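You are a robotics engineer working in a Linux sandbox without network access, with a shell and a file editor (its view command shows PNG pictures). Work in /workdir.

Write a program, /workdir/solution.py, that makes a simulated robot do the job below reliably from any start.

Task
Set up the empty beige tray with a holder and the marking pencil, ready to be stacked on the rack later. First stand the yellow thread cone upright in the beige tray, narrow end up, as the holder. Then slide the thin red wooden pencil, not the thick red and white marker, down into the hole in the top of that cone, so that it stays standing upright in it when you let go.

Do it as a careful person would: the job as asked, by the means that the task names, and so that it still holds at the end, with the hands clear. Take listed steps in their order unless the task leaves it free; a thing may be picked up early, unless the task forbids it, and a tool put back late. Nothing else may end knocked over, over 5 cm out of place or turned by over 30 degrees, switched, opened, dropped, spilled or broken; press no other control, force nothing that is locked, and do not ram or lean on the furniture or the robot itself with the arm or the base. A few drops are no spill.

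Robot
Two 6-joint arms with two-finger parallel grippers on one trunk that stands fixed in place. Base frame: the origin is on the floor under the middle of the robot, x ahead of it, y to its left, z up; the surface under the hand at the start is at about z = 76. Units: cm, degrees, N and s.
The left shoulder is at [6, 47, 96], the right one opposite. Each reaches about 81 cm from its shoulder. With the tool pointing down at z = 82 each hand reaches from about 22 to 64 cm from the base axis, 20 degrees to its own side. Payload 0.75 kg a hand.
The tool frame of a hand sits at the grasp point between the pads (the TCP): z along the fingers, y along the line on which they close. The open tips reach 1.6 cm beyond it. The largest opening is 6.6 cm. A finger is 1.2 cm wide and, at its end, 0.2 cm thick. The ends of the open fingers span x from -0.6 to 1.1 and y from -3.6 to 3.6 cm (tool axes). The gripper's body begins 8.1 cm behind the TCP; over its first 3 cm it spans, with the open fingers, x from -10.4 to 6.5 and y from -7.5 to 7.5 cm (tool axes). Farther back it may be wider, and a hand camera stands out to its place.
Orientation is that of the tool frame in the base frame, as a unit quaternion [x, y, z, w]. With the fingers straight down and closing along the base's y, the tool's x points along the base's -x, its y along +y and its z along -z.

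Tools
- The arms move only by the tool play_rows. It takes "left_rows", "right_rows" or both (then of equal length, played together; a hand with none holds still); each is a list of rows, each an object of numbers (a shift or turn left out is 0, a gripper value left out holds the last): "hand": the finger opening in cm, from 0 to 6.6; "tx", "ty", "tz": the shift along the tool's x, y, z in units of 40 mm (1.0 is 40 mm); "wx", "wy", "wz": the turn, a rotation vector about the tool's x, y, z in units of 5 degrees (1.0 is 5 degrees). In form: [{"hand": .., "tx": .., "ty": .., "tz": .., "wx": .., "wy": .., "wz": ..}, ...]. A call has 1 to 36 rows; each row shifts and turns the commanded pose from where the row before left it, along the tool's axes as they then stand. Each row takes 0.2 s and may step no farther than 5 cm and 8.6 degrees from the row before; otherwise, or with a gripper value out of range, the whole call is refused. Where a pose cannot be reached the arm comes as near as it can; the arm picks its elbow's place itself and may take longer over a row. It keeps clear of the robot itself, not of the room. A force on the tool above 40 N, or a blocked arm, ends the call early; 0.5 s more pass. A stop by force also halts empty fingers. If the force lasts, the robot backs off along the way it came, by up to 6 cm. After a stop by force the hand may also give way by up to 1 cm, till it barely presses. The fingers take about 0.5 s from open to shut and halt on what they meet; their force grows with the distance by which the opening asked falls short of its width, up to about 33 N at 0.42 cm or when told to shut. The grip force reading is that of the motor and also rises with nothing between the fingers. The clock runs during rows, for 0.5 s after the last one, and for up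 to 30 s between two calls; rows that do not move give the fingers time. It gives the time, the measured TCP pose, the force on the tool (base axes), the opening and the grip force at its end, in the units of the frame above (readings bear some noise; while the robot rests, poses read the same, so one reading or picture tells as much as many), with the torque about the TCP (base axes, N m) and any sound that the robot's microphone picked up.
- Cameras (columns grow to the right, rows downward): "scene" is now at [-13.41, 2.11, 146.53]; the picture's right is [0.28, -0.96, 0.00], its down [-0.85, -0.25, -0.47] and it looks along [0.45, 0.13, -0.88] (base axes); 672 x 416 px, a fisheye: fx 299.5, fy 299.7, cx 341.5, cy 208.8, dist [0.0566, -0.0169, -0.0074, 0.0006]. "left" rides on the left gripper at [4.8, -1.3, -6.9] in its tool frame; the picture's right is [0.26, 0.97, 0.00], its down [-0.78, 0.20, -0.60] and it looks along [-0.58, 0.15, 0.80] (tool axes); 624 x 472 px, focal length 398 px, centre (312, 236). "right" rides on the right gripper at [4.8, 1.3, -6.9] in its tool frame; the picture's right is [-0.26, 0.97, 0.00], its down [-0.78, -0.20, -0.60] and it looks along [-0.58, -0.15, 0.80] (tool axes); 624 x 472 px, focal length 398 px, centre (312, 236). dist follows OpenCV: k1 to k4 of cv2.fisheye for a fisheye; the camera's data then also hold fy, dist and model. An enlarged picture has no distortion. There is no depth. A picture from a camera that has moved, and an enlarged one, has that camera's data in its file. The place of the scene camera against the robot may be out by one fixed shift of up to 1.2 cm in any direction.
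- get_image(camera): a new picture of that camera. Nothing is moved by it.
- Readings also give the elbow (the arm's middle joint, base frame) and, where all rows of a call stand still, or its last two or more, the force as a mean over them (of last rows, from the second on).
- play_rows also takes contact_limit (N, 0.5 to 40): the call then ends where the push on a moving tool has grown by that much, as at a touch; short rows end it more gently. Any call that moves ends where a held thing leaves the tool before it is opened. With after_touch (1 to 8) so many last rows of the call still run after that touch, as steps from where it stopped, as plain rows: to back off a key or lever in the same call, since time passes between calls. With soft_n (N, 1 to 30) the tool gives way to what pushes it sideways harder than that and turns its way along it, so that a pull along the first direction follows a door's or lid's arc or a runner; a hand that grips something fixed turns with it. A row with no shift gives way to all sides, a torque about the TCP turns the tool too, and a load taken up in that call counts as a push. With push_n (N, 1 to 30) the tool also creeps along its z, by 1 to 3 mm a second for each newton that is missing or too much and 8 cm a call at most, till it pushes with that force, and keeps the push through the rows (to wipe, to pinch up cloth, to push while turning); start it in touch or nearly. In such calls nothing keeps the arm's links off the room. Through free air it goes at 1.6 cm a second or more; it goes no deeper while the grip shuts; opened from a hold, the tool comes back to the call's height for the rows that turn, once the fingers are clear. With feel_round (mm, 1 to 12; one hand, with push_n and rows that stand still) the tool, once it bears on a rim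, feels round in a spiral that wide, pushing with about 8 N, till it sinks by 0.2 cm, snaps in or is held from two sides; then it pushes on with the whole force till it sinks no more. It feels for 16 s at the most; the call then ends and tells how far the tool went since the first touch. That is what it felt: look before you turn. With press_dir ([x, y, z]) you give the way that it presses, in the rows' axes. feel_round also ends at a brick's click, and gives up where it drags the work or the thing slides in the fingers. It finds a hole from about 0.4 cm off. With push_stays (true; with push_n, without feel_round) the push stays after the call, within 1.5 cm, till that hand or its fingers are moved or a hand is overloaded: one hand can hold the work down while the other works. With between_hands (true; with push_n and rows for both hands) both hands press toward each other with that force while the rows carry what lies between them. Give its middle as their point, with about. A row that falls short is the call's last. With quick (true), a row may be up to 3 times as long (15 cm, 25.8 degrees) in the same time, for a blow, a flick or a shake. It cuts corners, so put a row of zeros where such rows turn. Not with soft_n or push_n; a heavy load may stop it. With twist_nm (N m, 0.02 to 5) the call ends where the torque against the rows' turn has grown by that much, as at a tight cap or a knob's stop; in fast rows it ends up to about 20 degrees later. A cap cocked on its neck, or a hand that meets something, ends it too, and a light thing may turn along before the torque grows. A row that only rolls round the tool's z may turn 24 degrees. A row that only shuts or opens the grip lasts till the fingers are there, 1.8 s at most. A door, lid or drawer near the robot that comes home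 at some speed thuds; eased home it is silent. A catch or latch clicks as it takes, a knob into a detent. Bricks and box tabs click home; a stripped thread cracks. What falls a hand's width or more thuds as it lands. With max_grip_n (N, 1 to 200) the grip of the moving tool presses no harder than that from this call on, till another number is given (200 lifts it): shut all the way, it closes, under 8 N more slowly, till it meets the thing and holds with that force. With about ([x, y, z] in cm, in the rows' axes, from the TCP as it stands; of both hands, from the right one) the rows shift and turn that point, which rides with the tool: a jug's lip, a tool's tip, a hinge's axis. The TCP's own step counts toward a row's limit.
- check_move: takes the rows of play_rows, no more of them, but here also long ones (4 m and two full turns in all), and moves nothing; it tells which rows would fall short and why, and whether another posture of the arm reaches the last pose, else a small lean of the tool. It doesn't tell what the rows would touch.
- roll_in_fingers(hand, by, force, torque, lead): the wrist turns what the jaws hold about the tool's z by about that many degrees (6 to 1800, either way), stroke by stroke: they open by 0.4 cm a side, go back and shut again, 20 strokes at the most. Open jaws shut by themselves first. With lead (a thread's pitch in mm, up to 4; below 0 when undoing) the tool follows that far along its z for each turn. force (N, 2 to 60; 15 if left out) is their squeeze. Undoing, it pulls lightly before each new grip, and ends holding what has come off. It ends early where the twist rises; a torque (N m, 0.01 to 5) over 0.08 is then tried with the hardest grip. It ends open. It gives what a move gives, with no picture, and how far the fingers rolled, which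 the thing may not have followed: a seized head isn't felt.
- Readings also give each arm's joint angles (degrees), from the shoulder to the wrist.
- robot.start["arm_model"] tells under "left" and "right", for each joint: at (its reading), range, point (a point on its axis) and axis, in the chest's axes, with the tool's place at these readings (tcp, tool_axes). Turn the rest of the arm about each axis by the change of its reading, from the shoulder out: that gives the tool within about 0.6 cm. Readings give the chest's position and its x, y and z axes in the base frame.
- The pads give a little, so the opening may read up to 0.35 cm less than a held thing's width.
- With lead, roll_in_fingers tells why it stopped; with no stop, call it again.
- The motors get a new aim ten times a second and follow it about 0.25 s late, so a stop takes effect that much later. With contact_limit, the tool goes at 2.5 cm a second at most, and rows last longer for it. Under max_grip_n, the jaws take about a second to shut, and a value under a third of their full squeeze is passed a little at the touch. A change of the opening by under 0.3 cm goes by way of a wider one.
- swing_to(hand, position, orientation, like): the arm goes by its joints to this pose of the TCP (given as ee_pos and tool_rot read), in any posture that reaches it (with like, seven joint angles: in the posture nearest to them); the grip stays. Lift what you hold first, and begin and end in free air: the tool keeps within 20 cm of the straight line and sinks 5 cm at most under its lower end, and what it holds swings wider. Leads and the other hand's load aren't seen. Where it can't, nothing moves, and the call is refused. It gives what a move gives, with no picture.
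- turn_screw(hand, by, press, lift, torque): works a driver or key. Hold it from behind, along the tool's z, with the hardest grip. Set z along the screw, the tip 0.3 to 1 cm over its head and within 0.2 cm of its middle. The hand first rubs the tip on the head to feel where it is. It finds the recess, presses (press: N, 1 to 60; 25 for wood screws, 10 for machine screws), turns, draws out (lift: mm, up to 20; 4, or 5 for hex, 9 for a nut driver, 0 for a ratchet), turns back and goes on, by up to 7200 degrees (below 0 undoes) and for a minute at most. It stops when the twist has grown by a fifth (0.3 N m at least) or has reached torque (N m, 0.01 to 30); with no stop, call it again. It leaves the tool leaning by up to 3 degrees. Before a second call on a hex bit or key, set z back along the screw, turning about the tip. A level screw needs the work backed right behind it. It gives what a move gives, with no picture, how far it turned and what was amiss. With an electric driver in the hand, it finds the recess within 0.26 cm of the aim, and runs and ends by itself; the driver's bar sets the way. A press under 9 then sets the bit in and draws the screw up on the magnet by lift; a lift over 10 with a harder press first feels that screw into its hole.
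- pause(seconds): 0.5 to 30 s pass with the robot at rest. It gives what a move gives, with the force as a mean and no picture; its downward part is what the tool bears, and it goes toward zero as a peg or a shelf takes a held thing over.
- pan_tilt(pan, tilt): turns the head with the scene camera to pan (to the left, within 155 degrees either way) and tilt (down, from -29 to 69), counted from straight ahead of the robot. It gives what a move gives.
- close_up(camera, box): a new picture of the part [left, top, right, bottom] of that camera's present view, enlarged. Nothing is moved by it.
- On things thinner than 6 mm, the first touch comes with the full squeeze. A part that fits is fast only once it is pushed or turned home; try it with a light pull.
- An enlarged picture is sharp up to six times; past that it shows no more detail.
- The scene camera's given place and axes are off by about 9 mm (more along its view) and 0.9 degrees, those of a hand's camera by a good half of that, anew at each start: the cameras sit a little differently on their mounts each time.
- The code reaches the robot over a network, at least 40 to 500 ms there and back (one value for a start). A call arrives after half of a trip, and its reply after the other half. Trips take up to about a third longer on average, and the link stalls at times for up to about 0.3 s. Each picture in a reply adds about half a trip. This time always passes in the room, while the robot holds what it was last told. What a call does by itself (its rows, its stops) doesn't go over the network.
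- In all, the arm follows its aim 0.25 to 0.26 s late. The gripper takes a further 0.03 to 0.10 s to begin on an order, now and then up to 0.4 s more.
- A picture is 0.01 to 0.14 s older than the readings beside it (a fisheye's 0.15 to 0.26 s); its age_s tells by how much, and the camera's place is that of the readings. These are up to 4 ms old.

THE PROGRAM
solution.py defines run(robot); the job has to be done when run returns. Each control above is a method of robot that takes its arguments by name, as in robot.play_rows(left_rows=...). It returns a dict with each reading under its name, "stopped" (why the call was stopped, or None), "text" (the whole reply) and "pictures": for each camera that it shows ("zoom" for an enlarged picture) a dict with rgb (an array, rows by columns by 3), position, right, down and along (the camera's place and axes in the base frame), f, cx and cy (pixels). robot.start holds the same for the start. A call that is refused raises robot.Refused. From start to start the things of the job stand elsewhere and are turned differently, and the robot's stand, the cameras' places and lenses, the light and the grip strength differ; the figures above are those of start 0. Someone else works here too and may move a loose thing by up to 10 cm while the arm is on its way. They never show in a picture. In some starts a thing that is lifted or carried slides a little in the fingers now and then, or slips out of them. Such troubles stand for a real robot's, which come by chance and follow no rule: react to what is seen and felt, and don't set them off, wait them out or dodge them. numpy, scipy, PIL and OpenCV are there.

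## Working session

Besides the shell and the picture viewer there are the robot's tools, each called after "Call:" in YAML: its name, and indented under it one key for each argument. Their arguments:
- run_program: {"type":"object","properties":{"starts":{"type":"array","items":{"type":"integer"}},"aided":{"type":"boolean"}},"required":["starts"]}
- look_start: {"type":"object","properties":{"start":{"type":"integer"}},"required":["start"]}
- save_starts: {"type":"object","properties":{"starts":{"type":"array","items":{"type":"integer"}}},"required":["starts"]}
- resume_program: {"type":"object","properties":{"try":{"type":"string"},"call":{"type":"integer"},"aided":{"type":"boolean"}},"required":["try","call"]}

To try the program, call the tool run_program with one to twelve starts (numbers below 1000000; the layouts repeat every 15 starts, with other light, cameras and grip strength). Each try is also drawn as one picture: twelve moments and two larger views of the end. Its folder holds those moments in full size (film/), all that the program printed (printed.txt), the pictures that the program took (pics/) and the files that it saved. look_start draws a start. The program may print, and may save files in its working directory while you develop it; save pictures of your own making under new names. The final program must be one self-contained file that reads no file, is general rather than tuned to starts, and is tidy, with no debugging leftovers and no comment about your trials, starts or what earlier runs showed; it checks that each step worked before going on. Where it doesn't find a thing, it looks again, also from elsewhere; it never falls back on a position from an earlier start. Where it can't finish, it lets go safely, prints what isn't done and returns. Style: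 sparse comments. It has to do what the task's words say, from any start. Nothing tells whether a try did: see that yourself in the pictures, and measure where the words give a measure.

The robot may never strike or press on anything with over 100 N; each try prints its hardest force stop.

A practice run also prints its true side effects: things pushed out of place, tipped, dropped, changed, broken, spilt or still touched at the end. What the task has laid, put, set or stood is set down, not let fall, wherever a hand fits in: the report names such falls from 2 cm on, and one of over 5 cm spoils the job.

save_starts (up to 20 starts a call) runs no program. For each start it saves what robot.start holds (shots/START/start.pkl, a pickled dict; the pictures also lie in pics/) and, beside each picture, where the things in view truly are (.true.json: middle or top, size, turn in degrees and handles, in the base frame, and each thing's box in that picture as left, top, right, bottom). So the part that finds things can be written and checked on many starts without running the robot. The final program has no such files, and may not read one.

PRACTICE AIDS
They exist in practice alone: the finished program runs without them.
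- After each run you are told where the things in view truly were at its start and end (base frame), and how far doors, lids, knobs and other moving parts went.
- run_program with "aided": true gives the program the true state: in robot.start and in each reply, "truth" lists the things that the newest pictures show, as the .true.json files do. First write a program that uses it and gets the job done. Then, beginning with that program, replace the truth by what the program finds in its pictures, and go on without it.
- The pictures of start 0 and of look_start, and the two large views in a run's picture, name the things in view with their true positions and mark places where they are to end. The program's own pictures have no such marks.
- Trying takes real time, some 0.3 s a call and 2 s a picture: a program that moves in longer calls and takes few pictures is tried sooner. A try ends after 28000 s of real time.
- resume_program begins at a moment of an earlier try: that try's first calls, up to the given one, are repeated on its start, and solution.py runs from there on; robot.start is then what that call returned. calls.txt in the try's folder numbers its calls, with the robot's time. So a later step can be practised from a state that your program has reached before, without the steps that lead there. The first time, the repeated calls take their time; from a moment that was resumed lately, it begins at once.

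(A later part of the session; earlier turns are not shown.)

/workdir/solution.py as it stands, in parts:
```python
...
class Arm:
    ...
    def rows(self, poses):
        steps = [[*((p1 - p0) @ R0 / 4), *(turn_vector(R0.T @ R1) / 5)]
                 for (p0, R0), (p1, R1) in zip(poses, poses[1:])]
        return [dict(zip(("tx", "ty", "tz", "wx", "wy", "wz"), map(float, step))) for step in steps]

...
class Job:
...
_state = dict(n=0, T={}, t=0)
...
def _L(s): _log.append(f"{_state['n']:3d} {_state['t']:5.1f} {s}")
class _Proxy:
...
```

```bash
cd /workdir && ./lq 023_start123 0 120 | cut -c1-200 | head -150
```

```text
 1 4.9 T thread cone ([42.1, -3.7, 81.8], 64.0, 0)
 1 4.9 T button tray ([46.4, 15.5, 77.0], -141.0, 0)
 1 4.9 T pencil ([52.0, -20.4, 76.4], -155.0, 0)
 6 12.1 find_cone -> Rod([41.16 -4.47 76.25],[0. 0. 1.],tilt 0.0)
 7 12.1 find_cone -> Rod([41.31 -4.51 76.21],[0. 0. 1.],tilt 0.0)
 16 12.1 take_cone(Grasp(left,h7.4,side[0.57 -0.82 0.],p120,f0.0,roll0.0))
 21 26.9 track_cone -> Rod([43.29 -0.1 75.18],[0.08 0. 1.],tilt 4.4)
 22 26.9 find_cone -> Rod([41.3 -4.52 76.21],[0. 0. 1.],tilt 0.0)
 22 26.9 calibrate([2.56 4.41 -1.05])
 25 30.8 track_cone -> Rod([43.36 -0.85 75.63],[0.07 0.02 1.],tilt 3.9)
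 28 34.6 track_cone -> Rod([42.83 -0.67 75.68],[0.09 -0.01 1.],tilt 5.2)
 30 36.7 track_cone -> Rod([42.88 -0.79 75.8],[0.08 -0. 1.],tilt 4.8)
 31 39.4 T thread cone ([42.7, -3.5, 81.8], 63.0, 0)
 32 39.4 track_cone -> Rod([43.42 -0.52 75.79],[0.08 -0. 1.],tilt 4.7)
 32 39.4 carry_cone(Rod([47.91 19.25 76.4],[0. 0. 1.],tilt 0.0))
 33 41.7 T thread cone ([42.5, -3.3, 83.0], 63.0, 0)
 34 41.7 track_cone -> Rod([43.18 -0.32 77.],[0.09 -0.01 1.],tilt 5.0)
 35 44.1 T thread cone ([42.6, -3.1, 81.9], 61.0, 2)
 36 44.1 track_cone -> Rod([43.08 -0.07 76.06],[0.08 -0.04 1.],tilt 5.1)
 36 44.1 PRINT Setback: the cone has slid in the fingers
 36 44.1 let_go()
 37 46.0 lower_cone()
 38 48.1 T thread cone ([42.8, -3.7, 82.4], 61.0, 3)
 39 49.0 release(6.60)
 40 50.6 T thread cone ([43.0, -3.6, 81.8], 61.0, 0)
 42 56.0 > l n10 p[34.68, 11.51, 100.41] F[9.6, -11.9, -3.1] w6.53 q[51, -6, 0, 127, -6, -1, 4] SHORT 
 45 61.3 find_cone -> Rod([44.72 -0.03 76.22],[0. 0. 1.],tilt 0.0)
 47 61.3 take_cone(Grasp(left,h7.4,side[0.64 -0.77 0.],p135,f0.0,roll0.0))
 53 73.4 track_cone -> Rod([43.03 -1.13 75.78],[0.07 0.02 1.],tilt 4.2)
 54 73.4 find_cone -> Rod([44.73 -0.04 76.21],[0. 0. 1.],tilt 0.0)
 54 73.4 calibrate([-1.15 -0.98 -0.47])
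 56 75.6 track_cone -> Rod([43.09 -0.74 75.72],[0.08 -0. 1.],tilt 4.8)
 59 79.2 track_cone -> Rod([43.38 -0.8 76.11],[0.08 -0.01 1.],tilt 4.8)
 62 82.2 track_cone -> Rod([43.12 -0.89 76.01],[0.08 -0. 1.],tilt 4.8)
 63 85.0 T thread cone ([43.7, -3.2, 81.8], 60.0, 0)
 64 85.0 track_cone -> Rod([43.8 -0.42 75.98],[0.08 0. 1.],tilt 4.8)
 64 85.0 carry_cone(Rod([46.76 18.27 76.4],[0. 0. 1.],tilt 0.0))
 65 87.5 T thread cone ([43.6, -2.6, 82.5], 60.0, 1)
 66 87.5 track_cone -> Rod([43.43 0.13 76.75],[0.09 -0. 1.],tilt 5.4)
 67 89.8 T thread cone ([43.6, -2.4, 85.7], 60.0, 1)
 68 89.8 track_cone -> Rod([43.36 0.28 79.94],[0.09 -0. 1.],tilt 5.4)
 69 93.4 T thread cone ([44.8, -4.5, 78.4], -4.0, 96)
 69 93.4 > l n7 p[44.81, 4.34, 88.56] F[-4.4, 5.8, -0.9] w1.75 q[48, 27, 0, 97, 0, 12, 1] stopped in row 7 (left hand): the held thing left 
 69 93.4 PRINT Setback: the left arm was stopped: stopped in row 7 (left hand): the held thing left the tool; the commanded pose is now the 
 69 93.4 let_go()
 70 94.2 > l n3 p[44.82, 4.29, 88.59] F[0.6, -1.8, 0.3] w0.02 q[48, 27, 0, 97, 0, 11, 0] stopped in row 1 (left hand): the held thing left t
 78 107.5 find_cone -> Rod([44.41 3.86 79.3],[0.07 -1. 0.01],tilt 89.6)
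 80 107.5 take_cone(Grasp(right,h6.8,side[0. 0. -1.],p115,f0,roll137))
 86 124.4 track_cone -> Rod([44.42 1.25 78.3],[0.17 -0.98 -0.02],tilt 91.1)
 87 124.4 find_cone -> Rod([44.37 3.81 79.3],[0.07 -1. 0.01],tilt 89.7)
 87 124.4 calibrate([0.71 -2.52 -1.19])
 91 129.7 track_cone -> Rod([44.41 0.9 78.39],[0.18 -0.97 -0.14],tilt 98.0)
 94 133.3 track_cone -> Rod([44.42 0.94 78.49],[0.18 -0.97 -0.14],tilt 97.8)
 97 136.4 track_cone -> Rod([44.44 0.88 78.48],[0.18 -0.98 -0.13],tilt 97.3)
 98 138.9 T thread cone ([45.5, -4.4, 78.4], -2.0, 96)
 99 138.9 track_cone -> Rod([44.96 1.04 78.59],[0.21 -0.97 -0.13],tilt 97.5)
 99 138.9 carry_cone(Rod([48.92 13.97 76.4],[0. 0. 1.],tilt 0.0))
100 141.3 T thread cone ([45.0, -4.7, 79.5], -1.0, 96)
101 141.3 track_cone -> Rod([44.38 0.71 79.7],[0.21 -0.97 -0.13],tilt 97.6)
102 143.2 T thread cone ([45.0, -4.7, 82.1], -1.0, 96)
103 143.2 track_cone -> Rod([44.42 0.66 82.35],[0.21 -0.97 -0.13],tilt 97.3)
104 145.9 T thread cone ([45.3, -1.6, 82.9], 48.0, 88)
105 145.9 track_cone -> Rod([43.19 3.28 82.48],[0.52 -0.85 0.01],tilt 89.7)
106 148.4 T thread cone ([45.2, 1.2, 83.4], 166.0, 75)
107 148.4 track_cone -> Rod([41.99 5.19 81.89],[0.72 -0.65 0.24],tilt 75.9)
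108 151.4 T thread cone ([45.4, 4.2, 85.4], -180.0, 61)
109 151.4 track_cone -> Rod([41.93 7.29 82.76],[0.75 -0.47 0.48],tilt 61.5)
110 153.9 T thread cone ([46.0, 7.1, 86.3], -169.0, 42)
111 153.9 track_cone -> Rod([43.04 9.18 82.39],[0.63 -0.25 0.73],tilt 43.0)
112 156.6 T thread cone ([46.9, 10.1, 85.0], -161.0, 22)
113 156.6 track_cone -> Rod([45.15 11.26 80.02],[0.37 -0.07 0.93],tilt 22.2)
114 159.7 T thread cone ([48.0, 13.1, 84.3], -156.0, 2)
115 159.7 track_cone -> Rod([47.97 13.71 78.87],[0.04 0.01 1.],tilt 2.1)
116 161.2 T thread cone ([48.0, 13.5, 83.9], -154.0, 3)
117 161.2 track_cone -> Rod([48.52 14.11 78.44],[-0.06 0.03 1.],tilt 3.6)
117 161.2 follow_tray(Rod([48.92 13.97 76.4],[0. 0. 1.],tilt 0.0))
118 161.2 track_cone -> None
118 161.2 lower_cone()
119 165.6 T thread cone ([48.2, 13.7, 82.3], -154.0, 3)
```

```bash
cd /workdir && cat lq; ./lq 023_start125 60 230 | cut -c1-170 | head -150
```

```text
#!/bin/bash
# quiet log
/workdir/lg "$@" | grep -vE "\? (right|left)|cone_slid|find_tray|holds_pencil -> False|survey|clear_spot\(|plan_pencil\(|-> right|-> left" | cut -c1-140
 61 75.7 find_cone -> Rod([31.98 4.79 76.24],[0. 0. 1.],tilt 0.0)
 65 75.7 lying_pencil -> (Rod([25.24 -25.18 76.4],[-0.14 -0.99 -0.],tilt 90.0),14.53)
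 70 81.2 plan_pencil -> Grasp(right,h13.2,side[0. 0. -1.],p90,f0,roll125)
 70 81.2 approach_pencil(Grasp(right,h13.2,side[0. 0. -1.],p90,f0,roll125))
 74 91.6 lying_pencil -> (Rod([24.61 -23.96 76.4],[-0.19 -0.98 0.],tilt 90.0),7.45)
 80 93.2 plan_pencil -> Grasp(right,h13.2,side[0. 0. -1.],p90,f0,roll133)
 86 100.7 lying_pencil -> (Rod([24.43 -23.95 76.4],[-0.19 -0.98 0.],tilt 90.0),8.68)
 96 102.2 plan_pencil -> Grasp(right,h13.2,side[0. 0. -1.],p75,f0,roll135)
101 109.7 lying_pencil -> (Rod([23.91 -23.52 76.4],[-0.19 -0.98 0.],tilt 90.0),8.78)
111 111.2 plan_pencil -> Grasp(right,h8.6,side[0. 0. -1.],p90,f0,roll144)
117 119.5 lying_pencil -> (Rod([24.08 -23.61 76.4],[-0.19 -0.98 0.],tilt 90.0),13.02)
119 121.0 approach_pencil -> Grasp(right,h8.6,side[0. 0. -1.],p90,f0,roll144)
119 121.0 take_pencil(Grasp(right,h8.6,side[0. 0. -1.],p90,f0,roll144))
121 123.2 lying_pencil -> (Rod([24.67 -24.11 76.4],[-0.21 -0.98 0.],tilt 90.0),11.44)
123 124.3 lying_pencil -> (Rod([24.8 -24.14 76.4],[-0.2 -0.98 0.],tilt 90.0),11.11)
129 133.3 T pencil ([22.4, -34.5, 78.9], 81.0, 2)
129 133.3 clear_spot -> [34. -26. 76.]
130 135.7 T pencil ([22.6, -34.8, 91.5], 80.0, 2)
131 138.3 T pencil ([34.3, -27.2, 92.7], 77.0, 1)
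131 138.3 lay_pencil()
131 138.3 draw_pencil_out()
131 138.3 clear_spot -> [34. -26. 76.]
133 146.9 T pencil ([34.6, -26.1, 92.6], -93.0, 7)
135 151.4 T pencil ([34.6, -25.6, 80.4], -87.0, 6)
136 152.8 T pencil ([34.1, -25.8, 77.1], -87.0, 5)
137 153.6 T pencil ([33.8, -26.0, 76.8], -87.0, 10)
138 155.5 T pencil ([33.7, -26.0, 76.4], -87.0, 20)
140 158.2 release(2.60)
146 168.3 find_cone -> Rod([31.98 4.78 76.24],[0. 0. 1.],tilt 0.0)
150 168.3 lying_pencil -> (Rod([35.29 -34.16 76.4],[-0.06 1. 0.],tilt 90.0),14.74)
151 168.3 plan_pencil -> Grasp(right,h14.2,side[0. 0. -1.],p90,f0,roll-50)
151 168.3 approach_pencil(Grasp(right,h14.2,side[0. 0. -1.],p90,f0,roll-50))
156 178.6 lying_pencil -> (Rod([33.45 -33.01 76.4],[-0.01 1. 0.],tilt 90.0),8.35)
158 180.1 approach_pencil -> Grasp(right,h14.2,side[0. 0. -1.],p90,f0,roll-45)
158 180.1 take_pencil(Grasp(right,h14.2,side[0. 0. -1.],p90,f0,roll-45))
161 183.3 lying_pencil -> (Rod([33.05 -33.8 76.4],[0. 1. 0.],tilt 90.0),4.66)
164 185.2 lying_pencil -> (Rod([33.03 -33.9 76.4],[0. 1. 0.],tilt 90.0),5.51)
169 192.3 T pencil ([33.4, -26.2, 76.5], -87.0, 18)
170 193.9 T pencil ([32.9, -26.8, 78.3], -88.0, 17)
171 195.1 T pencil ([33.4, -26.3, 79.4], -88.0, 18)
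171 195.1 clear_spot -> [33. -20. 76.]
172 197.7 T pencil ([33.4, -26.5, 91.9], -89.0, 19)
174 200.8 T pencil ([29.7, -24.7, 92.0], -133.0, 22)
175 205.6 T pencil ([32.9, -19.1, 100.0], 17.0, 94)
175 205.6 check_swivel()
176 205.6 insert_pencil()
179 213.9 T pencil ([31.7, 5.0, 98.2], -6.0, 91)
179 213.9 lower_pencil(left)
181 213.9 track_cone -> Rod([32.58 4.8 75.26],[0.01 0.01 1.],tilt 0.8)
181 213.9 track_cone -> Rod([29.65 4.02 75.77],[0.03 -0.02 1.],tilt 2.3)
181 213.9 standing_pencil -> Rod([33.05 5.38 89.99],[-0.04 0. 1.],tilt 2.2)
182 215.7 T pencil ([31.2, 4.8, 97.5], -74.0, 90)
183 216.7 T pencil ([30.9, 4.4, 97.5], -135.0, 89)
184 217.6 T pencil ([31.0, 4.3, 98.0], -82.0, 90)
186 217.6 track_cone -> Rod([32.58 4.79 75.26],[0.01 0.01 1.],tilt 0.8)
186 217.6 track_cone -> Rod([29.65 4.05 75.78],[0.03 -0.03 1.],tilt 2.5)
186 217.6 standing_pencil -> Rod([31.93 4.74 89.48],[-0. 0. 1.],tilt 0.2)
187 221.4 T pencil ([30.7, 4.4, 96.8], 65.0, 92)
189 221.4 track_cone -> Rod([32.58 4.8 75.27],[0.01 0.01 1.],tilt 0.8)
189 221.4 track_cone -> Rod([29.64 4.01 75.74],[0.03 -0.03 1.],tilt 2.5)
189 221.4 standing_pencil -> Rod([31.73 5.19 88.29],[-0.01 -0.03 1.],tilt 1.8)
190 223.5 T pencil ([30.8, 4.2, 96.5], 66.0, 91)
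191 224.7 T pencil ([31.0, 3.9, 96.2], 62.0, 90)
192 225.8 T pencil ([31.0, 3.9, 97.2], 69.0, 91)
194 225.8 track_cone -> Rod([32.58 4.8 75.26],[0.01 0.01 1.],tilt 0.8)
194 225.8 track_cone -> Rod([29.65 4.03 75.78],[0.03 -0.03 1.],tilt 2.4)
194 225.8 standing_pencil -> Rod([31.97 4.58 88.65],[-0.01 -0.02 1.],tilt 1.3)
195 228.4 T pencil ([31.0, 4.2, 97.0], 67.0, 94)
196 229.6 T pencil ([31.1, 4.0, 98.8], 70.0, 91)
196 229.6 lower_pencil -> False
196 229.6 draw_pencil_out()
197 230.6 T pencil ([31.1, 4.0, 99.9], 67.0, 91)
198 230.6 find_cone -> Rod([31.99 4.8 76.24],[0. 0. 1.],tilt 0.0)
201 232.3 T pencil ([31.1, 4.2, 100.5], 65.0, 91)
201 232.3 lower_pencil(left)
203 232.3 track_cone -> Rod([32.65 4.81 75.19],[0.01 0.01 1.],tilt 0.8)
203 232.3 track_cone -> Rod([29.68 4.03 75.74],[0.03 -0.02 1.],tilt 2.3)
203 232.3 standing_pencil -> Rod([32.14 4.79 92.51],[-0. -0.01 1.],tilt 0.8)
204 235.2 T pencil ([31.2, 4.5, 99.2], 53.0, 93)
205 236.8 T pencil ([30.8, 4.2, 97.2], 91.0, 91)
207 236.8 track_cone -> Rod([32.63 4.82 75.21],[0.01 0.01 1.],tilt 0.8)
207 236.8 track_cone -> Rod([29.68 4.03 75.76],[0.03 -0.02 1.],tilt 2.4)
207 236.8 standing_pencil -> Rod([31.73 4.84 88.68],[-0. -0.01 1.],tilt 0.7)
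208 239.6 T pencil ([30.9, 4.2, 94.5], 103.0, 91)
210 239.6 track_cone -> Rod([32.63 4.81 75.22],[0.01 0.01 1.],tilt 0.8)
210 239.6 track_cone -> Rod([29.69 4. 75.75],[0.03 -0.02 1.],tilt 2.3)
210 239.6 standing_pencil -> Rod([31.78 4.84 86.08],[-0. -0.01 1.],tilt 0.4)
211 242.4 T pencil ([30.9, 4.2, 91.4], 134.0, 90)
213 242.4 track_cone -> Rod([32.62 4.81 75.23],[0.01 0.01 1.],tilt 0.8)
213 242.4 track_cone -> Rod([29.69 4.03 75.75],[0.03 -0.03 1.],tilt 2.4)
213 242.4 standing_pencil -> Rod([31.8 4.77 82.99],[0. -0. 1.],tilt 0.3)
214 245.3 T pencil ([31.0, 4.3, 89.1], 129.0, 90)
216 245.3 track_cone -> Rod([32.63 4.82 75.2],[0.01 0.01 1.],tilt 0.8)
216 245.3 track_cone -> Rod([29.65 4.05 75.74],[0.03 -0.02 1.],tilt 2.4)
216 245.3 standing_pencil -> Rod([31.89 4.81 80.64],[0. -0. 1.],tilt 0.3)
217 247.8 T pencil ([30.8, 4.2, 86.9], 160.0, 90)
218 249.8 T pencil ([30.7, 4.1, 85.0], 164.0, 90)
220 252.5 lower_pencil -> True
220 252.5 release(3.50)
221 253.8 T pencil ([31.1, 4.1, 85.0], 164.0, 89)
226 267.1 find_cone -> Rod([31.97 4.78 76.24],[0. 0. 1.],tilt 0.0)
228 267.1 holds_pencil -> True
228 267.1 PRINT Done: the cone stands in the tray and the pencil stands in the cone.
```

```bash
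cd /workdir && ./lg 023_start125 186 202 all | cut -c1-190; ls runs/023_start125/pics | tail -30
```

```text
186 217.6 track_cone -> Rod([32.58 4.79 75.26],[0.01 0.01 1.],tilt 0.8)
186 217.6 track_cone -> Rod([29.65 4.05 75.78],[0.03 -0.03 1.],tilt 2.5)
186 217.6 standing_pencil -> Rod([31.93 4.74 89.48],[-0. 0. 1.],tilt 0.2)
187 221.4 T pencil ([30.7, 4.4, 96.8], 65.0, 92)
187 221.4 > r n8 p[30.94, 2.54, 103.49] F[0.7, 2.8, 6.9] w0.57 q[57, 16, 0, 116, -25, -46, 20] 
189 221.4 track_cone -> Rod([32.58 4.8 75.27],[0.01 0.01 1.],tilt 0.8)
189 221.4 track_cone -> Rod([29.64 4.01 75.74],[0.03 -0.03 1.],tilt 2.5)
189 221.4 standing_pencil -> Rod([31.73 5.19 88.29],[-0.01 -0.03 1.],tilt 1.8)
190 223.5 T pencil ([30.8, 4.2, 96.5], 66.0, 91)
190 223.5 > r n2 p[31.11, 2.31, 103.22] F[3.4, 7.6, -1.3] w0.57 q[56, 16, 0, 117, -26, -46, 21] 
191 224.7 T pencil ([31.0, 3.9, 96.2], 62.0, 90)
191 224.7 > r n3 p[31.28, 2.16, 102.94] F[6.5, 11.9, -7.9] w0.57 q[56, 16, 0, 117, -27, -45, 21] 
192 225.8 T pencil ([31.0, 3.9, 97.2], 69.0, 91)
192 225.8 > r n3 p[31.22, 2.04, 103.92] F[4.3, 8.7, -8.9] w0.57 q[56, 15, 0, 117, -27, -45, 22] 
194 225.8 track_cone -> Rod([32.58 4.8 75.26],[0.01 0.01 1.],tilt 0.8)
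194 225.8 track_cone -> Rod([29.65 4.03 75.78],[0.03 -0.03 1.],tilt 2.4)
194 225.8 standing_pencil -> Rod([31.97 4.58 88.65],[-0.01 -0.02 1.],tilt 1.3)
195 228.4 T pencil ([31.0, 4.2, 97.0], 67.0, 94)
195 228.4 > r n6 p[31.2, 2.08, 103.64] F[0.8, 3.0, 5.9] w0.57 q[56, 16, 0, 117, -25, -49, 19] 
196 229.6 T pencil ([31.1, 4.0, 98.8], 70.0, 91)
196 229.6 > r n3 p[31.27, 2.13, 105.5] F[0.0, 0.0, -10.4] w0.57 q[56, 13, 0, 116, -28, -42, 23] 
196 229.6 lower_pencil -> False
196 229.6 draw_pencil_out()
197 230.6 T pencil ([31.1, 4.0, 99.9], 67.0, 91)
197 230.6 > r n2 p[31.26, 2.15, 106.6] F[-0.1, 0.1, -10.7] w0.57 q[56, 12, 0, 115, -29, -41, 24] 
198 230.6 find_cone -> Rod([31.99 4.8 76.24],[0. 0. 1.],tilt 0.0)
200 231.6 > l n1 p[27.23, 23.1, 104.82] F[5.2, -3.0, 6.9] w6.58 q[42, -19, 0, 114, 12, 67, -21] 
201 232.3 T pencil ([31.1, 4.2, 100.5], 65.0, 91)
201 232.3 > r n1 p[31.24, 2.5, 107.24] F[-3.8, -3.6, -7.0] w0.57 q[55, 11, 0, 113, -35, -40, 30] 
201 232.3 lower_pencil(left)
226_zoom.json
226_zoom.png
230_zoom.json
230_zoom.png
231_left.json
231_left.png
235_zoom.json
235_zoom.png
236_left.json
236_left.png
238_zoom.json
238_zoom.png
239_left.json
239_left.png
241_zoom.json
241_zoom.png
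242_left.json
242_left.png
244_zoom.json
244_zoom.png
245_left.json
245_left.png
256_scene.json
256_scene.png
257_zoom.json
257_zoom.png
258_zoom.json
258_zoom.png
259_zoom.json
259_zoom.png
```

```bash
cd /workdir && cat build && cat sm && cat > dev/inject.py <<'E'


# ---- practice only: lets the load go at a random moment ----
_J = {}
_ji = Job.__init__
def _jinit(self, robot):
    _ji(self, robot); _J['job'] = self
Job.__init__ = _jinit
_pg = _Proxy.__getattr__
def _pget(s, name):
    call = _pg(s, name)
    if name != 'play_rows': return call
    def c(**k):
        job = _J.get('job')
        if 'rng' not in _J:
            _J['rng'] = np.random.default_rng(int(abs(np.sum(s.start['pictures']['scene']['rgb'].astype(np.int64)))) + SEED)
            _J['delay'] = _J['rng'].uniform(*WINDOW); _J['left'] = 1
            _L(f'INJECT delay {_J["delay"]:.1f}')
        if job and job.load == TARGET and _J['left'] and f'{job.holder.side}_rows' in k:
            key = f'{job.holder.side}_rows'; rows = k[key]
            t0 = _J.setdefault('t0', _state['t'])
            n = int((t0 + _J['delay'] - _state['t']) / 0.2)
            if n < len(rows) and 'hand' not in rows[0]:
                _J['left'] -= 1
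                _L('INJECT now')
                if n > 0: call(**{**k, key: rows[:n]})
                call(**{key: [{'hand': 2.5 if TARGET == 'pencil' else 6.6}, {}, {}, {}]})
                r = dict(call(**{key: [{'hand': 0.0}, {}, {}]}))
                r['stopped'] = 'the held thing left the tool'
                return r
        return call(**k)
    return c
_Proxy.__getattr__ = _pget
TARGET, WINDOW, SEED = 'pencil', (8, 28), 0
E
./build dev/inject.py; tail -5 solution.py
```

```text
#!/bin/bash
cd /workdir/dev; if [ "$1" = final ]; then cat p1_geom.py p2_see.py p3_arm.py p4_job.py > ../solution.py; else cat p1_geom.py p2_see.py p3_arm.py p4_job.py harness.py $1 > ../solution.py; fi; cd ..; python3 -m py_compile solution.py && wc -l solution.py
#!/bin/bash
# sm RUNPREFIX : one-line summary per run
for r in /workdir/runs/$1_*; do echo "$(basename $r): $(grep -v '^$' $r/printed.txt | sed 's/Setback: //; s/the //g; s/stopped in row.*hand)://; s/; commanded.*//' | cut -c1-45 | tr '\n' '|')"; done
1385 solution.py
def print(*a): _L('PRINT ' + ' '.join(map(str, a))); _print(*a)
def run(robot):
    try: _run(_Proxy(robot))
    except BaseException: _log.append(_tb.format_exc()); raise
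    finally: open('log.txt', 'w').write('\n'.join(_log) + '\n')cat: dev/inject.py: No such file or directory
```

```bash
cd /workdir && ./build inject.py; tail -3 solution.py
```

```text
1419 solution.py
    return c
_Proxy.__getattr__ = _pget
TARGET, WINDOW, SEED = 'pencil', (8, 28), 0
```

Call:
run_program:
  starts: [0,1,2,3,4,6,7,8,9,10]
  aided: true

```text
start 0: the program ran to its end; ended at 894 s after 567 calls; force stops 0; side effects: pencil on the floor; pencil was dropped, not set down; picture: runs/024_start0/film.png
truly, at the start (base frame, cm): thread cone middle [47.5, -7.7, 81.8], turned -63.0 degrees; button tray middle [39.9, 9.8, 77.0], turned 114.0 degrees; pencil middle [51.4, -14.0, 76.4], turned -1.0 degrees; pocket piece middle [61.5, -3.0, 76.0]; lamp button middle [66.1, -24.5, 79.7], slid to -0.0 (shut 0.0, open 0.2); lamp gooseneck middle [72.8, -25.7, 92.3], turned to 0.2 degrees (shut 0.0, open -30.0); gooseneck lamp middle [64.5, -24.5, 77.7], turned 90.0 degrees; marker pen middle [42.5, -47.8, 76.9], turned 90.0 degrees; table drawer middle [47.7, 11.0, 66.2], slid to 0.0 (shut 0.0, open 22.0)
truly, at the end (base frame, cm): thread cone middle [40.9, 9.8, 82.2], turned -51.0 degrees; button tray middle [39.9, 9.8, 77.0], turned 114.0 degrees; marker pen middle [42.5, -47.8, 76.9], turned 90.0 degrees; thread cone middle [63.0, 44.0, 88.2], turned 90.0 degrees
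truly, parts that move: lamp button slides from 0 (shut) to 2 (open) mm: -0 at the start, -0 to -0 on the way, -0 at the end; lamp gooseneck turns from 0 (shut) to -30 (open) degrees: 0.2 at the start, 0.2 to 0.2 on the way, 0.2 at the end; table drawer slides from 0 (shut) to 220 (open) mm: 0 at the start, 0 to 0 on the way, 0 at the end
Setback: the right arm was stopped: the held thing left the tool
Setback: the pencil is not to be seen
Setback: the pencil is not to be seen
Setback: the pencil is not to be seen
Setback: the pencil is not to be seen
Setback: the pencil is not to be seen
Setback: the pencil is not to be seen
Setback: the pencil is not to be seen
Setback: the pencil is not to be seen
Setback: the pencil is not to be seen
Setback: the pencil is not to be seen
Setback: the pencil is not to be seen
Setback: the pencil is not to be seen
Setback: the pencil is not to be seen
Setback: the pencil is not to be seen
Not done: the pencil does not stand in the cone.

start 1: the program ran to its end; ended at 298 s after 213 calls; force stops 0; side effects: none; picture: runs/024_start1/film.png
truly, at the start (base frame, cm): thread cone middle [30.9, -13.5, 81.8], turned 169.0 degrees; button tray middle [30.2, 4.0, 77.0], turned 7.0 degrees; pencil middle [33.5, -24.2, 76.4], turned -167.0 degrees; lamp gooseneck middle [62.8, -40.7, 92.3], turned to 0.2 degrees (shut 0.0, open -30.0); thread cone middle [53.0, 29.0, 88.2], turned 90.0 degrees; lamp button middle [56.1, -39.5, 79.7], slid to -0.0 (shut 0.0, open 0.2); marker pen middle [32.5, -48.8, 76.9], turned 90.0 degrees; gooseneck lamp middle [54.5, -39.5, 77.7], turned 90.0 degrees; pattern weight middle [51.0, -55.0, 78.2], turned 90.0 degrees; flat screwdriver middle [58.8, 35.0, 77.2], turned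 92.0 degrees; pocket piece middle [51.5, -18.0, 76.0]; full bobbin middle [65.3, 45.0, 76.8], turned 90.0 degrees; empty bobbin middle [65.3, 41.8, 76.8], turned 90.0 degrees; presser foot lifter middle [75.7, -38.5, 87.8], turned to -0.0 degrees (shut 0.0, open 70.0); bobbin tray middle [67.0, 45.0, 76.8], turned 94.0 degrees; empty bobbin middle [68.7, 48.2, 76.8], turned 90.0 degrees
truly, at the end (base frame, cm): thread cone middle [29.7, 4.2, 82.2], turned 175.0 degrees; button tray middle [30.2, 4.0, 77.0], turned 7.0 degrees; pencil middle [29.9, 4.2, 85.0], turned -173.0 degrees; marker pen middle [32.5, -48.8, 76.9], turned 90.0 degrees; thread cone middle [53.0, 29.0, 88.2], turned 90.0 degrees; lamp gooseneck middle [62.8, -40.7, 92.3], turned to 0.2 degrees (shut 0.0, open -30.0); pattern weight middle [51.0, -55.0, 78.2], turned 90.0 degrees; lamp button middle [56.1, -39.5, 79.7], slid to -0.0 (shut 0.0, open 0.2)
truly, parts that move: lamp gooseneck turns from 0 (shut) to -30 (open) degrees: 0.2 at the start, 0.2 to 0.2 on the way, 0.2 at the end; lamp button slides from 0 (shut) to 2 (open) mm: -0 at the start, -0 to -0 on the way, -0 at the end; presser foot lifter turns from 0 (shut) to 70 (open) degrees: -0 at the start, -0 to -0 on the way, -0 at the end; presser foot slides from -1 (shut) to 11 (open) mm: 0.1 at the start, 0.1 to 0.1 on the way, 0.1 at the end
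Setback: the right arm was stopped: the held thing left the tool
Setback: the right arm was stopped: stopped in row 9 (right hand): the held thing left the tool; the commanded pose is now the measured one
Done: the cone stands in the tray and the pencil stands in the cone.

start 2: the program ran to its end; ended at 254 s after 155 calls; force stops 0; side effects: none; picture: runs/024_start2/film.png
truly, at the start (base frame, cm): thread cone middle [34.8, -1.6, 81.8], turned 99.0 degrees; button tray middle [40.2, 10.8, 77.0], turned -177.0 degrees; pencil middle [33.2, -23.3, 76.4], turned -121.0 degrees; pocket piece middle [56.5, -18.0, 76.0]; test swatch middle [56.0, 13.0, 76.0]; marker pen middle [37.5, -45.7, 76.9], turned 90.0 degrees; pocket facing middle [56.5, -2.0, 76.0]; thread cone middle [58.0, 29.0, 88.2], turned 90.0 degrees; table drawer middle [42.7, -4.0, 66.2], slid to 0.0 (shut 0.0, open 22.0)
truly, at the end (base frame, cm): thread cone middle [40.6, 11.2, 82.2], turned 100.0 degrees; button tray middle [40.2, 10.8, 77.0], turned -177.0 degrees; pencil middle [40.7, 11.1, 85.0], turned -175.0 degrees; marker pen middle [37.5, -45.7, 76.9], turned 90.0 degrees; thread cone middle [58.0, 29.0, 88.2], turned 90.0 degrees; pattern weight middle [56.0, -55.0, 78.2], turned 90.0 degrees
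truly, parts that move: table drawer slides from 0 (shut) to 220 (open) mm: 0 at the start, 0 to 0 on the way, 0 at the end; lamp gooseneck turns from 0 (shut) to -30 (open) degrees: 0.2 at the start, 0.2 to 0.2 on the way, 0.2 at the end
Setback: the right arm was stopped: the held thing left the tool
Done: the cone stands in the tray and the pencil stands in the cone.

start 3: the program ran to its end; ended at 239 s after 161 calls; force stops 0; side effects: none; picture: runs/024_start3/film.png
truly, at the start (base frame, cm): thread cone middle [42.1, -3.7, 81.8], turned 64.0 degrees; button tray middle [46.4, 15.5, 77.0], turned -141.0 degrees; pencil middle [52.0, -20.4, 76.4], turned -155.0 degrees
truly, at the end (base frame, cm): thread cone middle [46.3, 15.9, 82.2], turned 68.0 degrees; button tray middle [46.5, 15.6, 77.0], turned -141.0 degrees; pencil middle [46.3, 16.1, 85.0], turned -62.0 degrees; marker pen middle [44.5, -42.0, 76.9], turned 90.0 degrees
truly, parts that move: table drawer slides from 0 (shut) to 220 (open) mm: 0 at the start, 0 to 0 on the way, 0 at the end; lamp button slides from 0 (shut) to 2 (open) mm: -0 at the start, -0 to -0 on the way, -0 at the end; lamp gooseneck turns from 0 (shut) to -30 (open) degrees: 0.2 at the start, 0.2 to 0.2 on the way, 0.2 at the end; presser foot lifter turns from 0 (shut) to 70 (open) degrees: -0 at the start, -0 to -0 on the way, -0 at the end; presser foot slides from -1 (shut) to 11 (open) mm: 0.1 at the start, 0.1 to 0.1 on the way, 0.1 at the end
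Setback: the right arm was stopped: the held thing left the tool
Done: the cone stands in the tray and the pencil stands in the cone.

start 4: the program ran to its end; ended at 289 s after 196 calls; force stops 0; side effects: none; picture: runs/024_start4/film.png
truly, at the start (base frame, cm): thread cone middle [40.0, -21.8, 81.8], turned -114.0 degrees; button tray middle [34.3, -2.8, 77.0], turned 140.0 degrees; pencil middle [43.2, -33.6, 76.4], turned 151.0 degrees; lamp gooseneck middle [67.8, -45.7, 92.3], turned to 0.2 degrees (shut 0.0, open -30.0); thread cone middle [58.0, 24.0, 88.2], turned 90.0 degrees; lamp button middle [61.1, -44.5, 79.7], slid to -0.0 (shut 0.0, open 0.2); gooseneck lamp middle [59.5, -44.5, 77.7], turned 90.0 degrees; pocket piece middle [56.5, -23.0, 76.0]; marker pen middle [37.5, -61.3, 76.9], turned 90.0 degrees
truly, at the end (base frame, cm): thread cone middle [35.2, -2.9, 82.2], turned -91.0 degrees; button tray middle [34.4, -2.7, 77.0], turned 140.0 degrees; pencil middle [35.2, -2.7, 85.0], turned -106.0 degrees; marker pen middle [37.5, -61.3, 76.9], turned 90.0 degrees; lamp gooseneck middle [67.8, -45.7, 92.3], turned to 0.2 degrees (shut 0.0, open -30.0)
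truly, parts that move: lamp gooseneck turns from 0 (shut) to -30 (open) degrees: 0.2 at the start, 0.2 to 0.2 on the way, 0.2 at the end; lamp button slides from 0 (shut) to 2 (open) mm: -0 at the start, -0 to -0 on the way, -0 at the end; table drawer slides from 0 (shut) to 220 (open) mm: 0 at the start, 0 to 0 on the way, 0 at the end; presser foot lifter turns from 0 (shut) to 70 (open) degrees: -0 at the start, -0 to -0 on the way, -0 at the end; presser foot slides from -1 (shut) to 11 (open) mm: 0.1 at the start, 0.1 to 0.1 on the way, 0.1 at the end; needle bar slides from 0 (shut) to 31 (open) mm: 0 at the start, 0 to 0 on the way, 0 at the end; lamp head turns from 0 (shut) to 40 (open) degrees: 0 at the start, 0 to 0 on the way, 0 at the end
Setback: the right arm was stopped: the held thing left the tool
Done: the cone stands in the tray and the pencil stands in the cone.

start 6: the program ran to its end; ended at 324 s after 186 calls; force stops 0; side effects: none; picture: runs/024_start6/film.png
truly, at the start (base frame, cm): thread cone middle [31.7, -12.2, 81.8], turned 38.0 degrees; button tray middle [33.3, 9.7, 77.0], turned 37.0 degrees; pencil middle [36.3, -40.6, 76.4], turned 171.0 degrees; pocket facing middle [51.5, -7.0, 76.0]; test swatch middle [51.0, 8.0, 76.0]; thread cone middle [53.0, 24.0, 88.2], turned 90.0 degrees; lamp gooseneck middle [62.8, -45.7, 92.3], turned to 0.2 degrees (shut 0.0, open -30.0); pocket piece middle [51.5, -23.0, 76.0]; marker pen middle [32.5, -52.7, 76.9], turned 90.0 degrees; lamp button middle [56.1, -44.5, 79.7], slid to -0.0 (shut 0.0, open 0.2); gooseneck lamp middle [54.5, -44.5, 77.7], turned 90.0 degrees
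truly, at the end (base frame, cm): thread cone middle [32.6, 10.7, 82.2], turned 59.0 degrees; button tray middle [33.3, 9.8, 77.0], turned 37.0 degrees; pencil middle [32.8, 10.7, 85.0], turned 154.0 degrees; marker pen middle [32.5, -52.7, 76.9], turned 90.0 degrees; lamp gooseneck middle [62.8, -45.7, 92.3], turned to 0.2 degrees (shut 0.0, open -30.0); pattern weight middle [51.0, -60.0, 78.2], turned 90.0 degrees; thread cone middle [53.0, 24.0, 88.2], turned 90.0 degrees; gooseneck lamp middle [54.5, -44.5, 77.7], turned 90.0 degrees
truly, parts that move: lamp gooseneck turns from 0 (shut) to -30 (open) degrees: 0.2 at the start, 0.2 to 0.2 on the way, 0.2 at the end; lamp button slides from 0 (shut) to 2 (open) mm: -0 at the start, -0 to -0 on the way, -0 at the end; presser foot lifter turns from 0 (shut) to 70 (open) degrees: -0 at the start, -0 to -0 on the way, -0 at the end; presser foot slides from -1 (shut) to 11 (open) mm: 0.1 at the start, 0.1 to 0.1 on the way, 0.1 at the end; needle bar slides from 0 (shut) to 31 (open) mm: 0 at the start, 0 to 0 on the way, 0 at the end; lamp head turns from 0 (shut) to 40 (open) degrees: 0 at the start, 0 to 0 on the way, 0 at the end
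Setback: the cone is not where the hand expected it
Setback: the right arm was stopped: the held thing left the tool
Done: the cone stands in the tray and the pencil stands in the cone.

start 7: the program ran to its end; ended at 260 s after 178 calls; force stops 0; side effects: none; picture: runs/024_start7/film.png
truly, at the start (base frame, cm): thread cone middle [40.5, -5.2, 81.8], turned 18.0 degrees; button tray middle [41.9, 14.3, 77.0], turned 88.0 degrees; pencil middle [50.1, -31.8, 76.4], turned 178.0 degrees; thread cone middle [63.0, 24.0, 88.2], turned 90.0 degrees; test swatch middle [61.0, 8.0, 76.0]
truly, at the end (base frame, cm): thread cone middle [42.0, 14.5, 82.2], turned 23.0 degrees; button tray middle [41.9, 14.4, 77.0], turned 88.0 degrees; pencil middle [42.0, 14.6, 85.0], turned -138.0 degrees; marker pen middle [42.5, -48.3, 76.9], turned 90.0 degrees
truly, parts that move: table drawer slides from 0 (shut) to 220 (open) mm: 0 at the start, 0 to 0 on the way, 0 at the end; lamp gooseneck turns from 0 (shut) to -30 (open) degrees: 0.2 at the start, 0.2 to 0.2 on the way, 0.2 at the end; lamp head turns from 0 (shut) to 40 (open) degrees: 0 at the start, 0 to 0 on the way, 0 at the end; lamp button slides from 0 (shut) to 2 (open) mm: -0 at the start, -0 to -0 on the way, -0 at the end; presser foot slides from -1 (shut) to 11 (open) mm: 0.1 at the start, 0.1 to 0.1 on the way, 0.1 at the end; presser foot lifter turns from 0 (shut) to 70 (open) degrees: -0 at the start, -0 to -0 on the way, -0 at the end; needle bar slides from 0 (shut) to 31 (open) mm: 0 at the start, 0 to 0 on the way, 0 at the end
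Setback: the pencil is not where the hand expected it
Setback: the right arm was stopped: the held thing left the tool
Done: the cone stands in the tray and the pencil stands in the cone.

start 8: the program ran to its end; ended at 525 s after 308 calls; force stops 0; side effects: none; picture: runs/024_start8/film.png
truly, at the start (base frame, cm): thread cone middle [33.1, -17.1, 81.8], turned 158.0 degrees; button tray middle [33.7, 7.1, 77.0], turned 83.0 degrees; pencil middle [39.7, -36.6, 76.4], turned -27.0 degrees; pocket facing middle [51.5, 3.0, 76.0]; pocket piece middle [51.5, -13.0, 76.0]; test swatch middle [51.0, 18.0, 76.0]; lamp gooseneck middle [62.8, -35.7, 92.3], turned to 0.2 degrees (shut 0.0, open -30.0); marker pen middle [32.5, -51.1, 76.9], turned 90.0 degrees
truly, at the end (base frame, cm): thread cone middle [33.5, 7.9, 82.2], turned 172.0 degrees; button tray middle [33.7, 7.1, 77.0], turned 83.0 degrees; pencil middle [34.2, -37.3, 76.4], turned 84.0 degrees; marker pen middle [32.5, -51.1, 76.9], turned 92.0 degrees; thread cone middle [53.0, 34.0, 88.2], turned 90.0 degrees; pattern weight middle [51.0, -50.0, 78.2], turned 90.0 degrees; lamp gooseneck middle [62.8, -35.7, 92.3], turned to 0.2 degrees (shut 0.0, open -30.0); pattern weight middle [53.0, -62.0, 78.2], turned 90.0 degrees
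truly, parts that move: lamp gooseneck turns from 0 (shut) to -30 (open) degrees: 0.2 at the start, 0.2 to 0.2 on the way, 0.2 at the end; lamp button slides from 0 (shut) to 2 (open) mm: -0 at the start, -0 to -0 on the way, -0 at the end; presser foot lifter turns from 0 (shut) to 70 (open) degrees: -0 at the start, -0 to -0 on the way, -0 at the end; lamp head turns from 0 (shut) to 40 (open) degrees: 0 at the start, 0 to 0 on the way, 0 at the end
Setback: the right arm was stopped: the held thing left the tool
Setback: the pencil is not where the hand expected it
Setback: the pencil is not where the hand expected it
Setback: the pencil is not where the hand expected it
Setback: the pencil is not where the hand expected it
Setback: the pencil is not where the hand expected it
Setback: the pencil is not where the hand expected it
Setback: the pencil is not where the hand expected it
Setback: the pencil is not where the hand expected it
Setback: the pencil is not where the hand expected it
Setback: the pencil is not where the hand expected it
Setback: the pencil is not where the hand expected it
Setback: the pencil is not where the hand expected it
Setback: the pencil is not where the hand expected it
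Not done: the pencil does not stand in the cone.

start 9: the program ran to its end; ended at 229 s after 179 calls; force stops 0; side effects: none; picture: runs/024_start9/film.png
truly, at the start (base frame, cm): thread cone middle [44.3, -9.9, 81.8], turned -150.0 degrees; button tray middle [37.8, 11.0, 77.0], turned -83.0 degrees; pencil middle [46.7, -34.1, 76.4], turned 69.0 degrees; pocket facing middle [56.5, -2.0, 76.0]; test swatch middle [56.0, 13.0, 76.0]; thread cone middle [58.0, 29.0, 88.2], turned 90.0 degrees; table drawer middle [42.7, -4.0, 66.2], slid to 0.0 (shut 0.0, open 22.0)
truly, at the end (base frame, cm): thread cone middle [37.9, 11.5, 82.2], turned -135.0 degrees; button tray middle [37.8, 11.0, 77.0], turned -83.0 degrees; pencil middle [37.9, 11.2, 85.0], turned -158.0 degrees; marker pen middle [37.5, -47.6, 76.9], turned 90.0 degrees; thread cone middle [58.0, 29.0, 88.2], turned 90.0 degrees
truly, parts that move: table drawer slides from 0 (shut) to 220 (open) mm: 0 at the start, 0 to 0 on the way, 0 at the end; lamp button slides from 0 (shut) to 2 (open) mm: -0 at the start, -0 to -0 on the way, -0 at the end; lamp gooseneck turns from 0 (shut) to -30 (open) degrees: 0.2 at the start, 0.2 to 0.2 on the way, 0.2 at the end; presser foot lifter turns from 0 (shut) to 70 (open) degrees: -0 at the start, -0 to -0 on the way, -0 at the end; lamp head turns from 0 (shut) to 40 (open) degrees: 0 at the start, 0 to 0 on the way, 0 at the end
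Setback: the right arm was stopped: the held thing left the tool
Done: the cone stands in the tray and the pencil stands in the cone.

start 10: the program ran to its end; ended at 260 s after 170 calls; force stops 0; side effects: none; picture: runs/024_start10/film.png
truly, at the start (base frame, cm): thread cone middle [48.7, -30.4, 81.8], turned 105.0 degrees; button tray middle [38.5, -4.2, 77.0], turned -27.0 degrees; pencil middle [39.5, -41.9, 76.4], turned 38.0 degrees; thread cone middle [58.0, 29.0, 88.2], turned 90.0 degrees; lamp gooseneck middle [67.8, -40.7, 92.3], turned to 0.2 degrees (shut 0.0, open -30.0); full bobbin middle [70.3, 45.0, 76.8], turned 90.0 degrees; empty bobbin middle [70.3, 41.8, 76.8], turned 90.0 degrees; bobbin tray middle [72.0, 45.0, 76.8], turned 94.0 degrees; lamp button middle [61.1, -39.5, 79.7], slid to -0.0 (shut 0.0, open 0.2); empty bobbin middle [73.7, 48.2, 76.8], turned 90.0 degrees; full bobbin middle [73.7, 45.0, 76.8], turned 90.0 degrees; full bobbin middle [73.7, 41.8, 76.8], turned 90.0 degrees; gooseneck lamp middle [59.5, -39.5, 77.7], turned 90.0 degrees; pattern weight middle [56.0, -55.0, 78.2], turned 90.0 degrees
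truly, at the end (base frame, cm): thread cone middle [37.7, -3.9, 82.2], turned 132.0 degrees; button tray middle [38.6, -3.9, 77.0], turned -27.0 degrees; pencil middle [37.8, -3.9, 85.0], turned -165.0 degrees; marker pen middle [37.5, -66.8, 76.9], turned 90.0 degrees; thread cone middle [58.0, 29.0, 88.2], turned 90.0 degrees; pattern weight middle [56.0, -55.0, 78.2], turned 90.0 degrees
truly, parts that move: lamp gooseneck turns from 0 (shut) to -30 (open) degrees: 0.2 at the start, 0.2 to 0.2 on the way, 0.2 at the end; lamp button slides from 0 (shut) to 2 (open) mm: -0 at the start, -0 to -0 on the way, -0 at the end; table drawer slides from 0 (shut) to 220 (open) mm: 0 at the start, 0 to 0 on the way, 0 at the end; presser foot lifter turns from 0 (shut) to 70 (open) degrees: -0 at the start, -0 to -0 on the way, -0 at the end; presser foot slides from -1 (shut) to 11 (open) mm: 0.1 at the start, 0.1 to 0.1 on the way, 0.1 at the end; needle bar slides from 0 (shut) to 31 (open) mm: 0 at the start, 0 to 0 on the way, 0 at the end; lamp head turns from 0 (shut) to 40 (open) degrees: 0 at the start, 0 to 0 on the way, 0 at the end
Setback: the right arm was stopped: the held thing left the tool
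Done: the cone stands in the tray and the pencil stands in the cone.
```

```bash
cd /workdir && grep -n "INJECT now" runs/024_start*/log.txt | cut -c1-80; n=$(grep "INJECT now" runs/024_start8/log.txt | awk '{print $1}'); ./lq 024_start8 $((n-6)) $((n+50)); echo; n=$(grep "INJECT now" runs/024_start0/log.txt | awk '{print $1}'); ./lq 024_start0 $((n-8)) $((n+12))
```

```text
runs/024_start0/log.txt:134: 88 129.1 INJECT now
runs/024_start1/log.txt:156: 92 123.1 INJECT now
runs/024_start10/log.txt:138: 85 123.1 INJECT now
runs/024_start2/log.txt:116: 78 126.6 INJECT now
runs/024_start3/log.txt:124: 83 116.7 INJECT now
runs/024_start4/log.txt:118: 78 107.5 INJECT now
runs/024_start6/log.txt:154: 99 164.8 INJECT now
runs/024_start7/log.txt:156:105 149.4 INJECT now
runs/024_start8/log.txt:126: 80 131.4 INJECT now
runs/024_start9/log.txt:122: 80 107.6 INJECT now
 74 113.6 T pencil ([38.5, -37.0, 91.5], -26.0, 18)
 75 115.6 T pencil ([39.8, -28.1, 92.8], -14.0, 19)
 76 121.7 T pencil ([30.0, -29.3, 93.1], -149.0, 19)
 77 126.6 T pencil ([34.9, -26.7, 100.1], 140.0, 87)
 77 126.6 check_swivel()
 78 126.6 insert_pencil()
 80 131.4 INJECT now
 81 133.1 T pencil ([43.4, -33.5, 76.4], 141.0, 54)
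 81 133.1 > r n4 2.5 p[33.58, -27.28, 105.55] F[-0.7, -0.8, 7.8] w2.53 q[35, -27, 0, 159, -1, -42, 0] ['heard: thud']
 82 134.6 PRINT Setback: the right arm was stopped: the held thing left the tool
 82 134.6 let_go()
 88 147.6 find_cone -> Rod([33.37 7.45 76.21],[0. 0. 1.],tilt 0.0)
 92 147.6 lying_pencil -> (Rod([36.64 -28.76 76.4],[0.78 -0.63 -0.],tilt 90.0),14.67)
 94 153.3 plan_pencil -> Grasp(right,h3.0,side[0. 0. -1.],p90,f180,roll-115)
 94 153.3 approach_pencil(Grasp(right,h3.0,side[0. 0. -1.],p90,f180,roll-115))
100 165.9 lying_pencil -> (Rod([36.38 -29.06 76.4],[0.83 -0.55 0.],tilt 90.0),9.09)
102 167.9 approach_pencil -> Grasp(right,h3.0,side[0. 0. -1.],p90,f180,roll-120)
102 167.9 take_pencil(Grasp(right,h3.0,side[0. 0. -1.],p90,f180,roll-120))
104 170.5 lying_pencil -> (Rod([36.3 -28.46 76.4],[0.84 -0.55 0.],tilt 90.0),7.24)
107 173.0 lying_pencil -> (Rod([36.37 -28.35 76.4],[0.84 -0.55 0.],tilt 90.0),6.70)
112 181.1 T pencil ([43.1, -33.8, 76.5], 141.0, 36)
113 182.9 T pencil ([42.5, -34.0, 78.2], 141.0, 35)
113 182.9 clear_spot -> [34.5 -26.5 76.]
114 185.8 T pencil ([42.4, -34.0, 91.7], 142.0, 36)
115 187.4 T pencil ([39.8, -29.3, 92.3], 150.0, 36)
115 187.4 lay_pencil()
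115 187.4 draw_pencil_out()
115 187.4 clear_spot -> [35. -26. 76.]
116 188.3 T pencil ([39.6, -29.0, 92.3], 151.0, 36)
117 191.7 T pencil ([34.3, -31.6, 92.5], 85.0, 36)
118 195.5 T pencil ([34.8, -36.6, 81.1], 85.0, 39)
119 197.2 T pencil ([34.5, -37.2, 77.1], 84.0, 38)
121 200.3 T pencil ([34.4, -37.2, 76.5], 84.0, 38)
123 203.4 release(2.60)
129 214.2 find_cone -> Rod([33.35 7.45 76.21],[0. 0. 1.],tilt 0.0)

 80 110.3 T pencil ([50.7, -14.1, 92.4], -1.0, 21)
 81 116.3 T pencil ([40.7, -18.1, 92.6], -136.0, 23)
 82 121.1 T pencil ([44.4, -13.9, 101.1], -44.0, 91)
 82 121.1 check_swivel()
 83 121.1 insert_pencil()
 86 129.1 T pencil ([41.3, 9.9, 98.8], -49.0, 89)
 86 129.1 lower_pencil(left)
 88 129.1 track_cone -> Rod([42.45 10.03 74.97],[0.01 0.01 1.],tilt 0.8)
 88 129.1 track_cone -> Rod([40.66 9.51 75.62],[0.01 -0.05 1.],tilt 2.9)
 88 129.1 standing_pencil -> Rod([42.25 9.41 90.38],[-0.04 0.05 1.],tilt 4.0)
 88 129.1 INJECT now
 89 131.5 T pencil ([33.8, 19.7, 80.9], -40.0, 79)
 89 131.5 > r n4 2.5 p[40.9, 8.69, 104.93] F[-6.9, -12.7, 1.6] w2.53 q[53, 29, 0, 89, -34, -32, 29] ['heard: thud']
 90 133.1 T pencil ([17.9, 23.9, 0.4], 155.0, 54)
 90 133.1 > r n3 0.0 p[40.81, 8.79, 104.96] F[-9.5, -11.9, 1.8] w0.02 q[53, 29, 0, 88, -35, -32, 30] ['heard: thud']
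 90 133.1 PRINT Setback: the right arm was stopped: the held thing left the tool
 90 133.1 let_go()
 98 148.5 find_cone -> Rod([41.52 9.88 76.24],[0. 0. 1.],tilt 0.0)
```

```bash
cd /workdir && ./lq 024_start8 123 160; ls runs/024_start8/pics | sed -n 60,90p | tr '\n' ' '
```

```text
123 203.4 release(2.60)
129 214.2 find_cone -> Rod([33.35 7.45 76.21],[0. 0. 1.],tilt 0.0)
133 214.2 lying_pencil -> (Rod([34.82 -28.97 76.4],[-0.11 -0.99 -0.],tilt 90.0),15.20)
134 214.2 plan_pencil -> Grasp(right,h14.2,side[0. 0. -1.],p90,f0,roll104)
134 214.2 approach_pencil(Grasp(right,h14.2,side[0. 0. -1.],p90,f0,roll104))
138 227.4 lying_pencil -> (Rod([34.34 -51.51 76.4],[0.02 1. -0.],tilt 90.0),12.22)
138 227.4 PRINT Setback: the pencil is not where the hand expected it
138 227.4 let_go()
142 236.3 find_cone -> Rod([33.36 7.45 76.21],[0. 0. 1.],tilt 0.0)
146 236.3 lying_pencil -> (Rod([34.84 -28.94 76.4],[-0.11 -0.99 -0.],tilt 90.0),15.18)
148 241.5 plan_pencil -> Grasp(right,h14.2,side[0. 0. -1.],p90,f0,roll104)
148 241.5 approach_pencil(Grasp(right,h14.2,side[0. 0. -1.],p90,f0,roll104))
152 250.9 lying_pencil -> (Rod([34.32 -51.48 76.4],[0.02 1. -0.],tilt 90.0),12.11)
152 250.9 PRINT Setback: the pencil is not where the hand expected it
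152 250.9 let_go()
156 259.9 find_cone -> Rod([33.35 7.45 76.21],[0. 0. 1.],tilt 0.0)
160 259.9 lying_pencil -> (Rod([34.82 -28.95 76.4],[-0.11 -0.99 -0.],tilt 90.0),15.13)
079_right.png 081_right.json 081_right.png 096_zoom.json 096_zoom.png 107_scene.json 107_scene.png 108_zoom.json 108_zoom.png 109_zoom.json 109_zoom.png 110_zoom.json 110_zoom.png 111_zoom.json 111_zoom.png 112_zoom.json 112_zoom.png 121_right.json 121_right.png 126_right.json 126_right.png 129_right.json 129_right.png 154_scene.json 154_scene.png 155_zoom.json 155_zoom.png 156_zoom.json 156_zoom.png 157_zoom.json 157_zoom.png 
```

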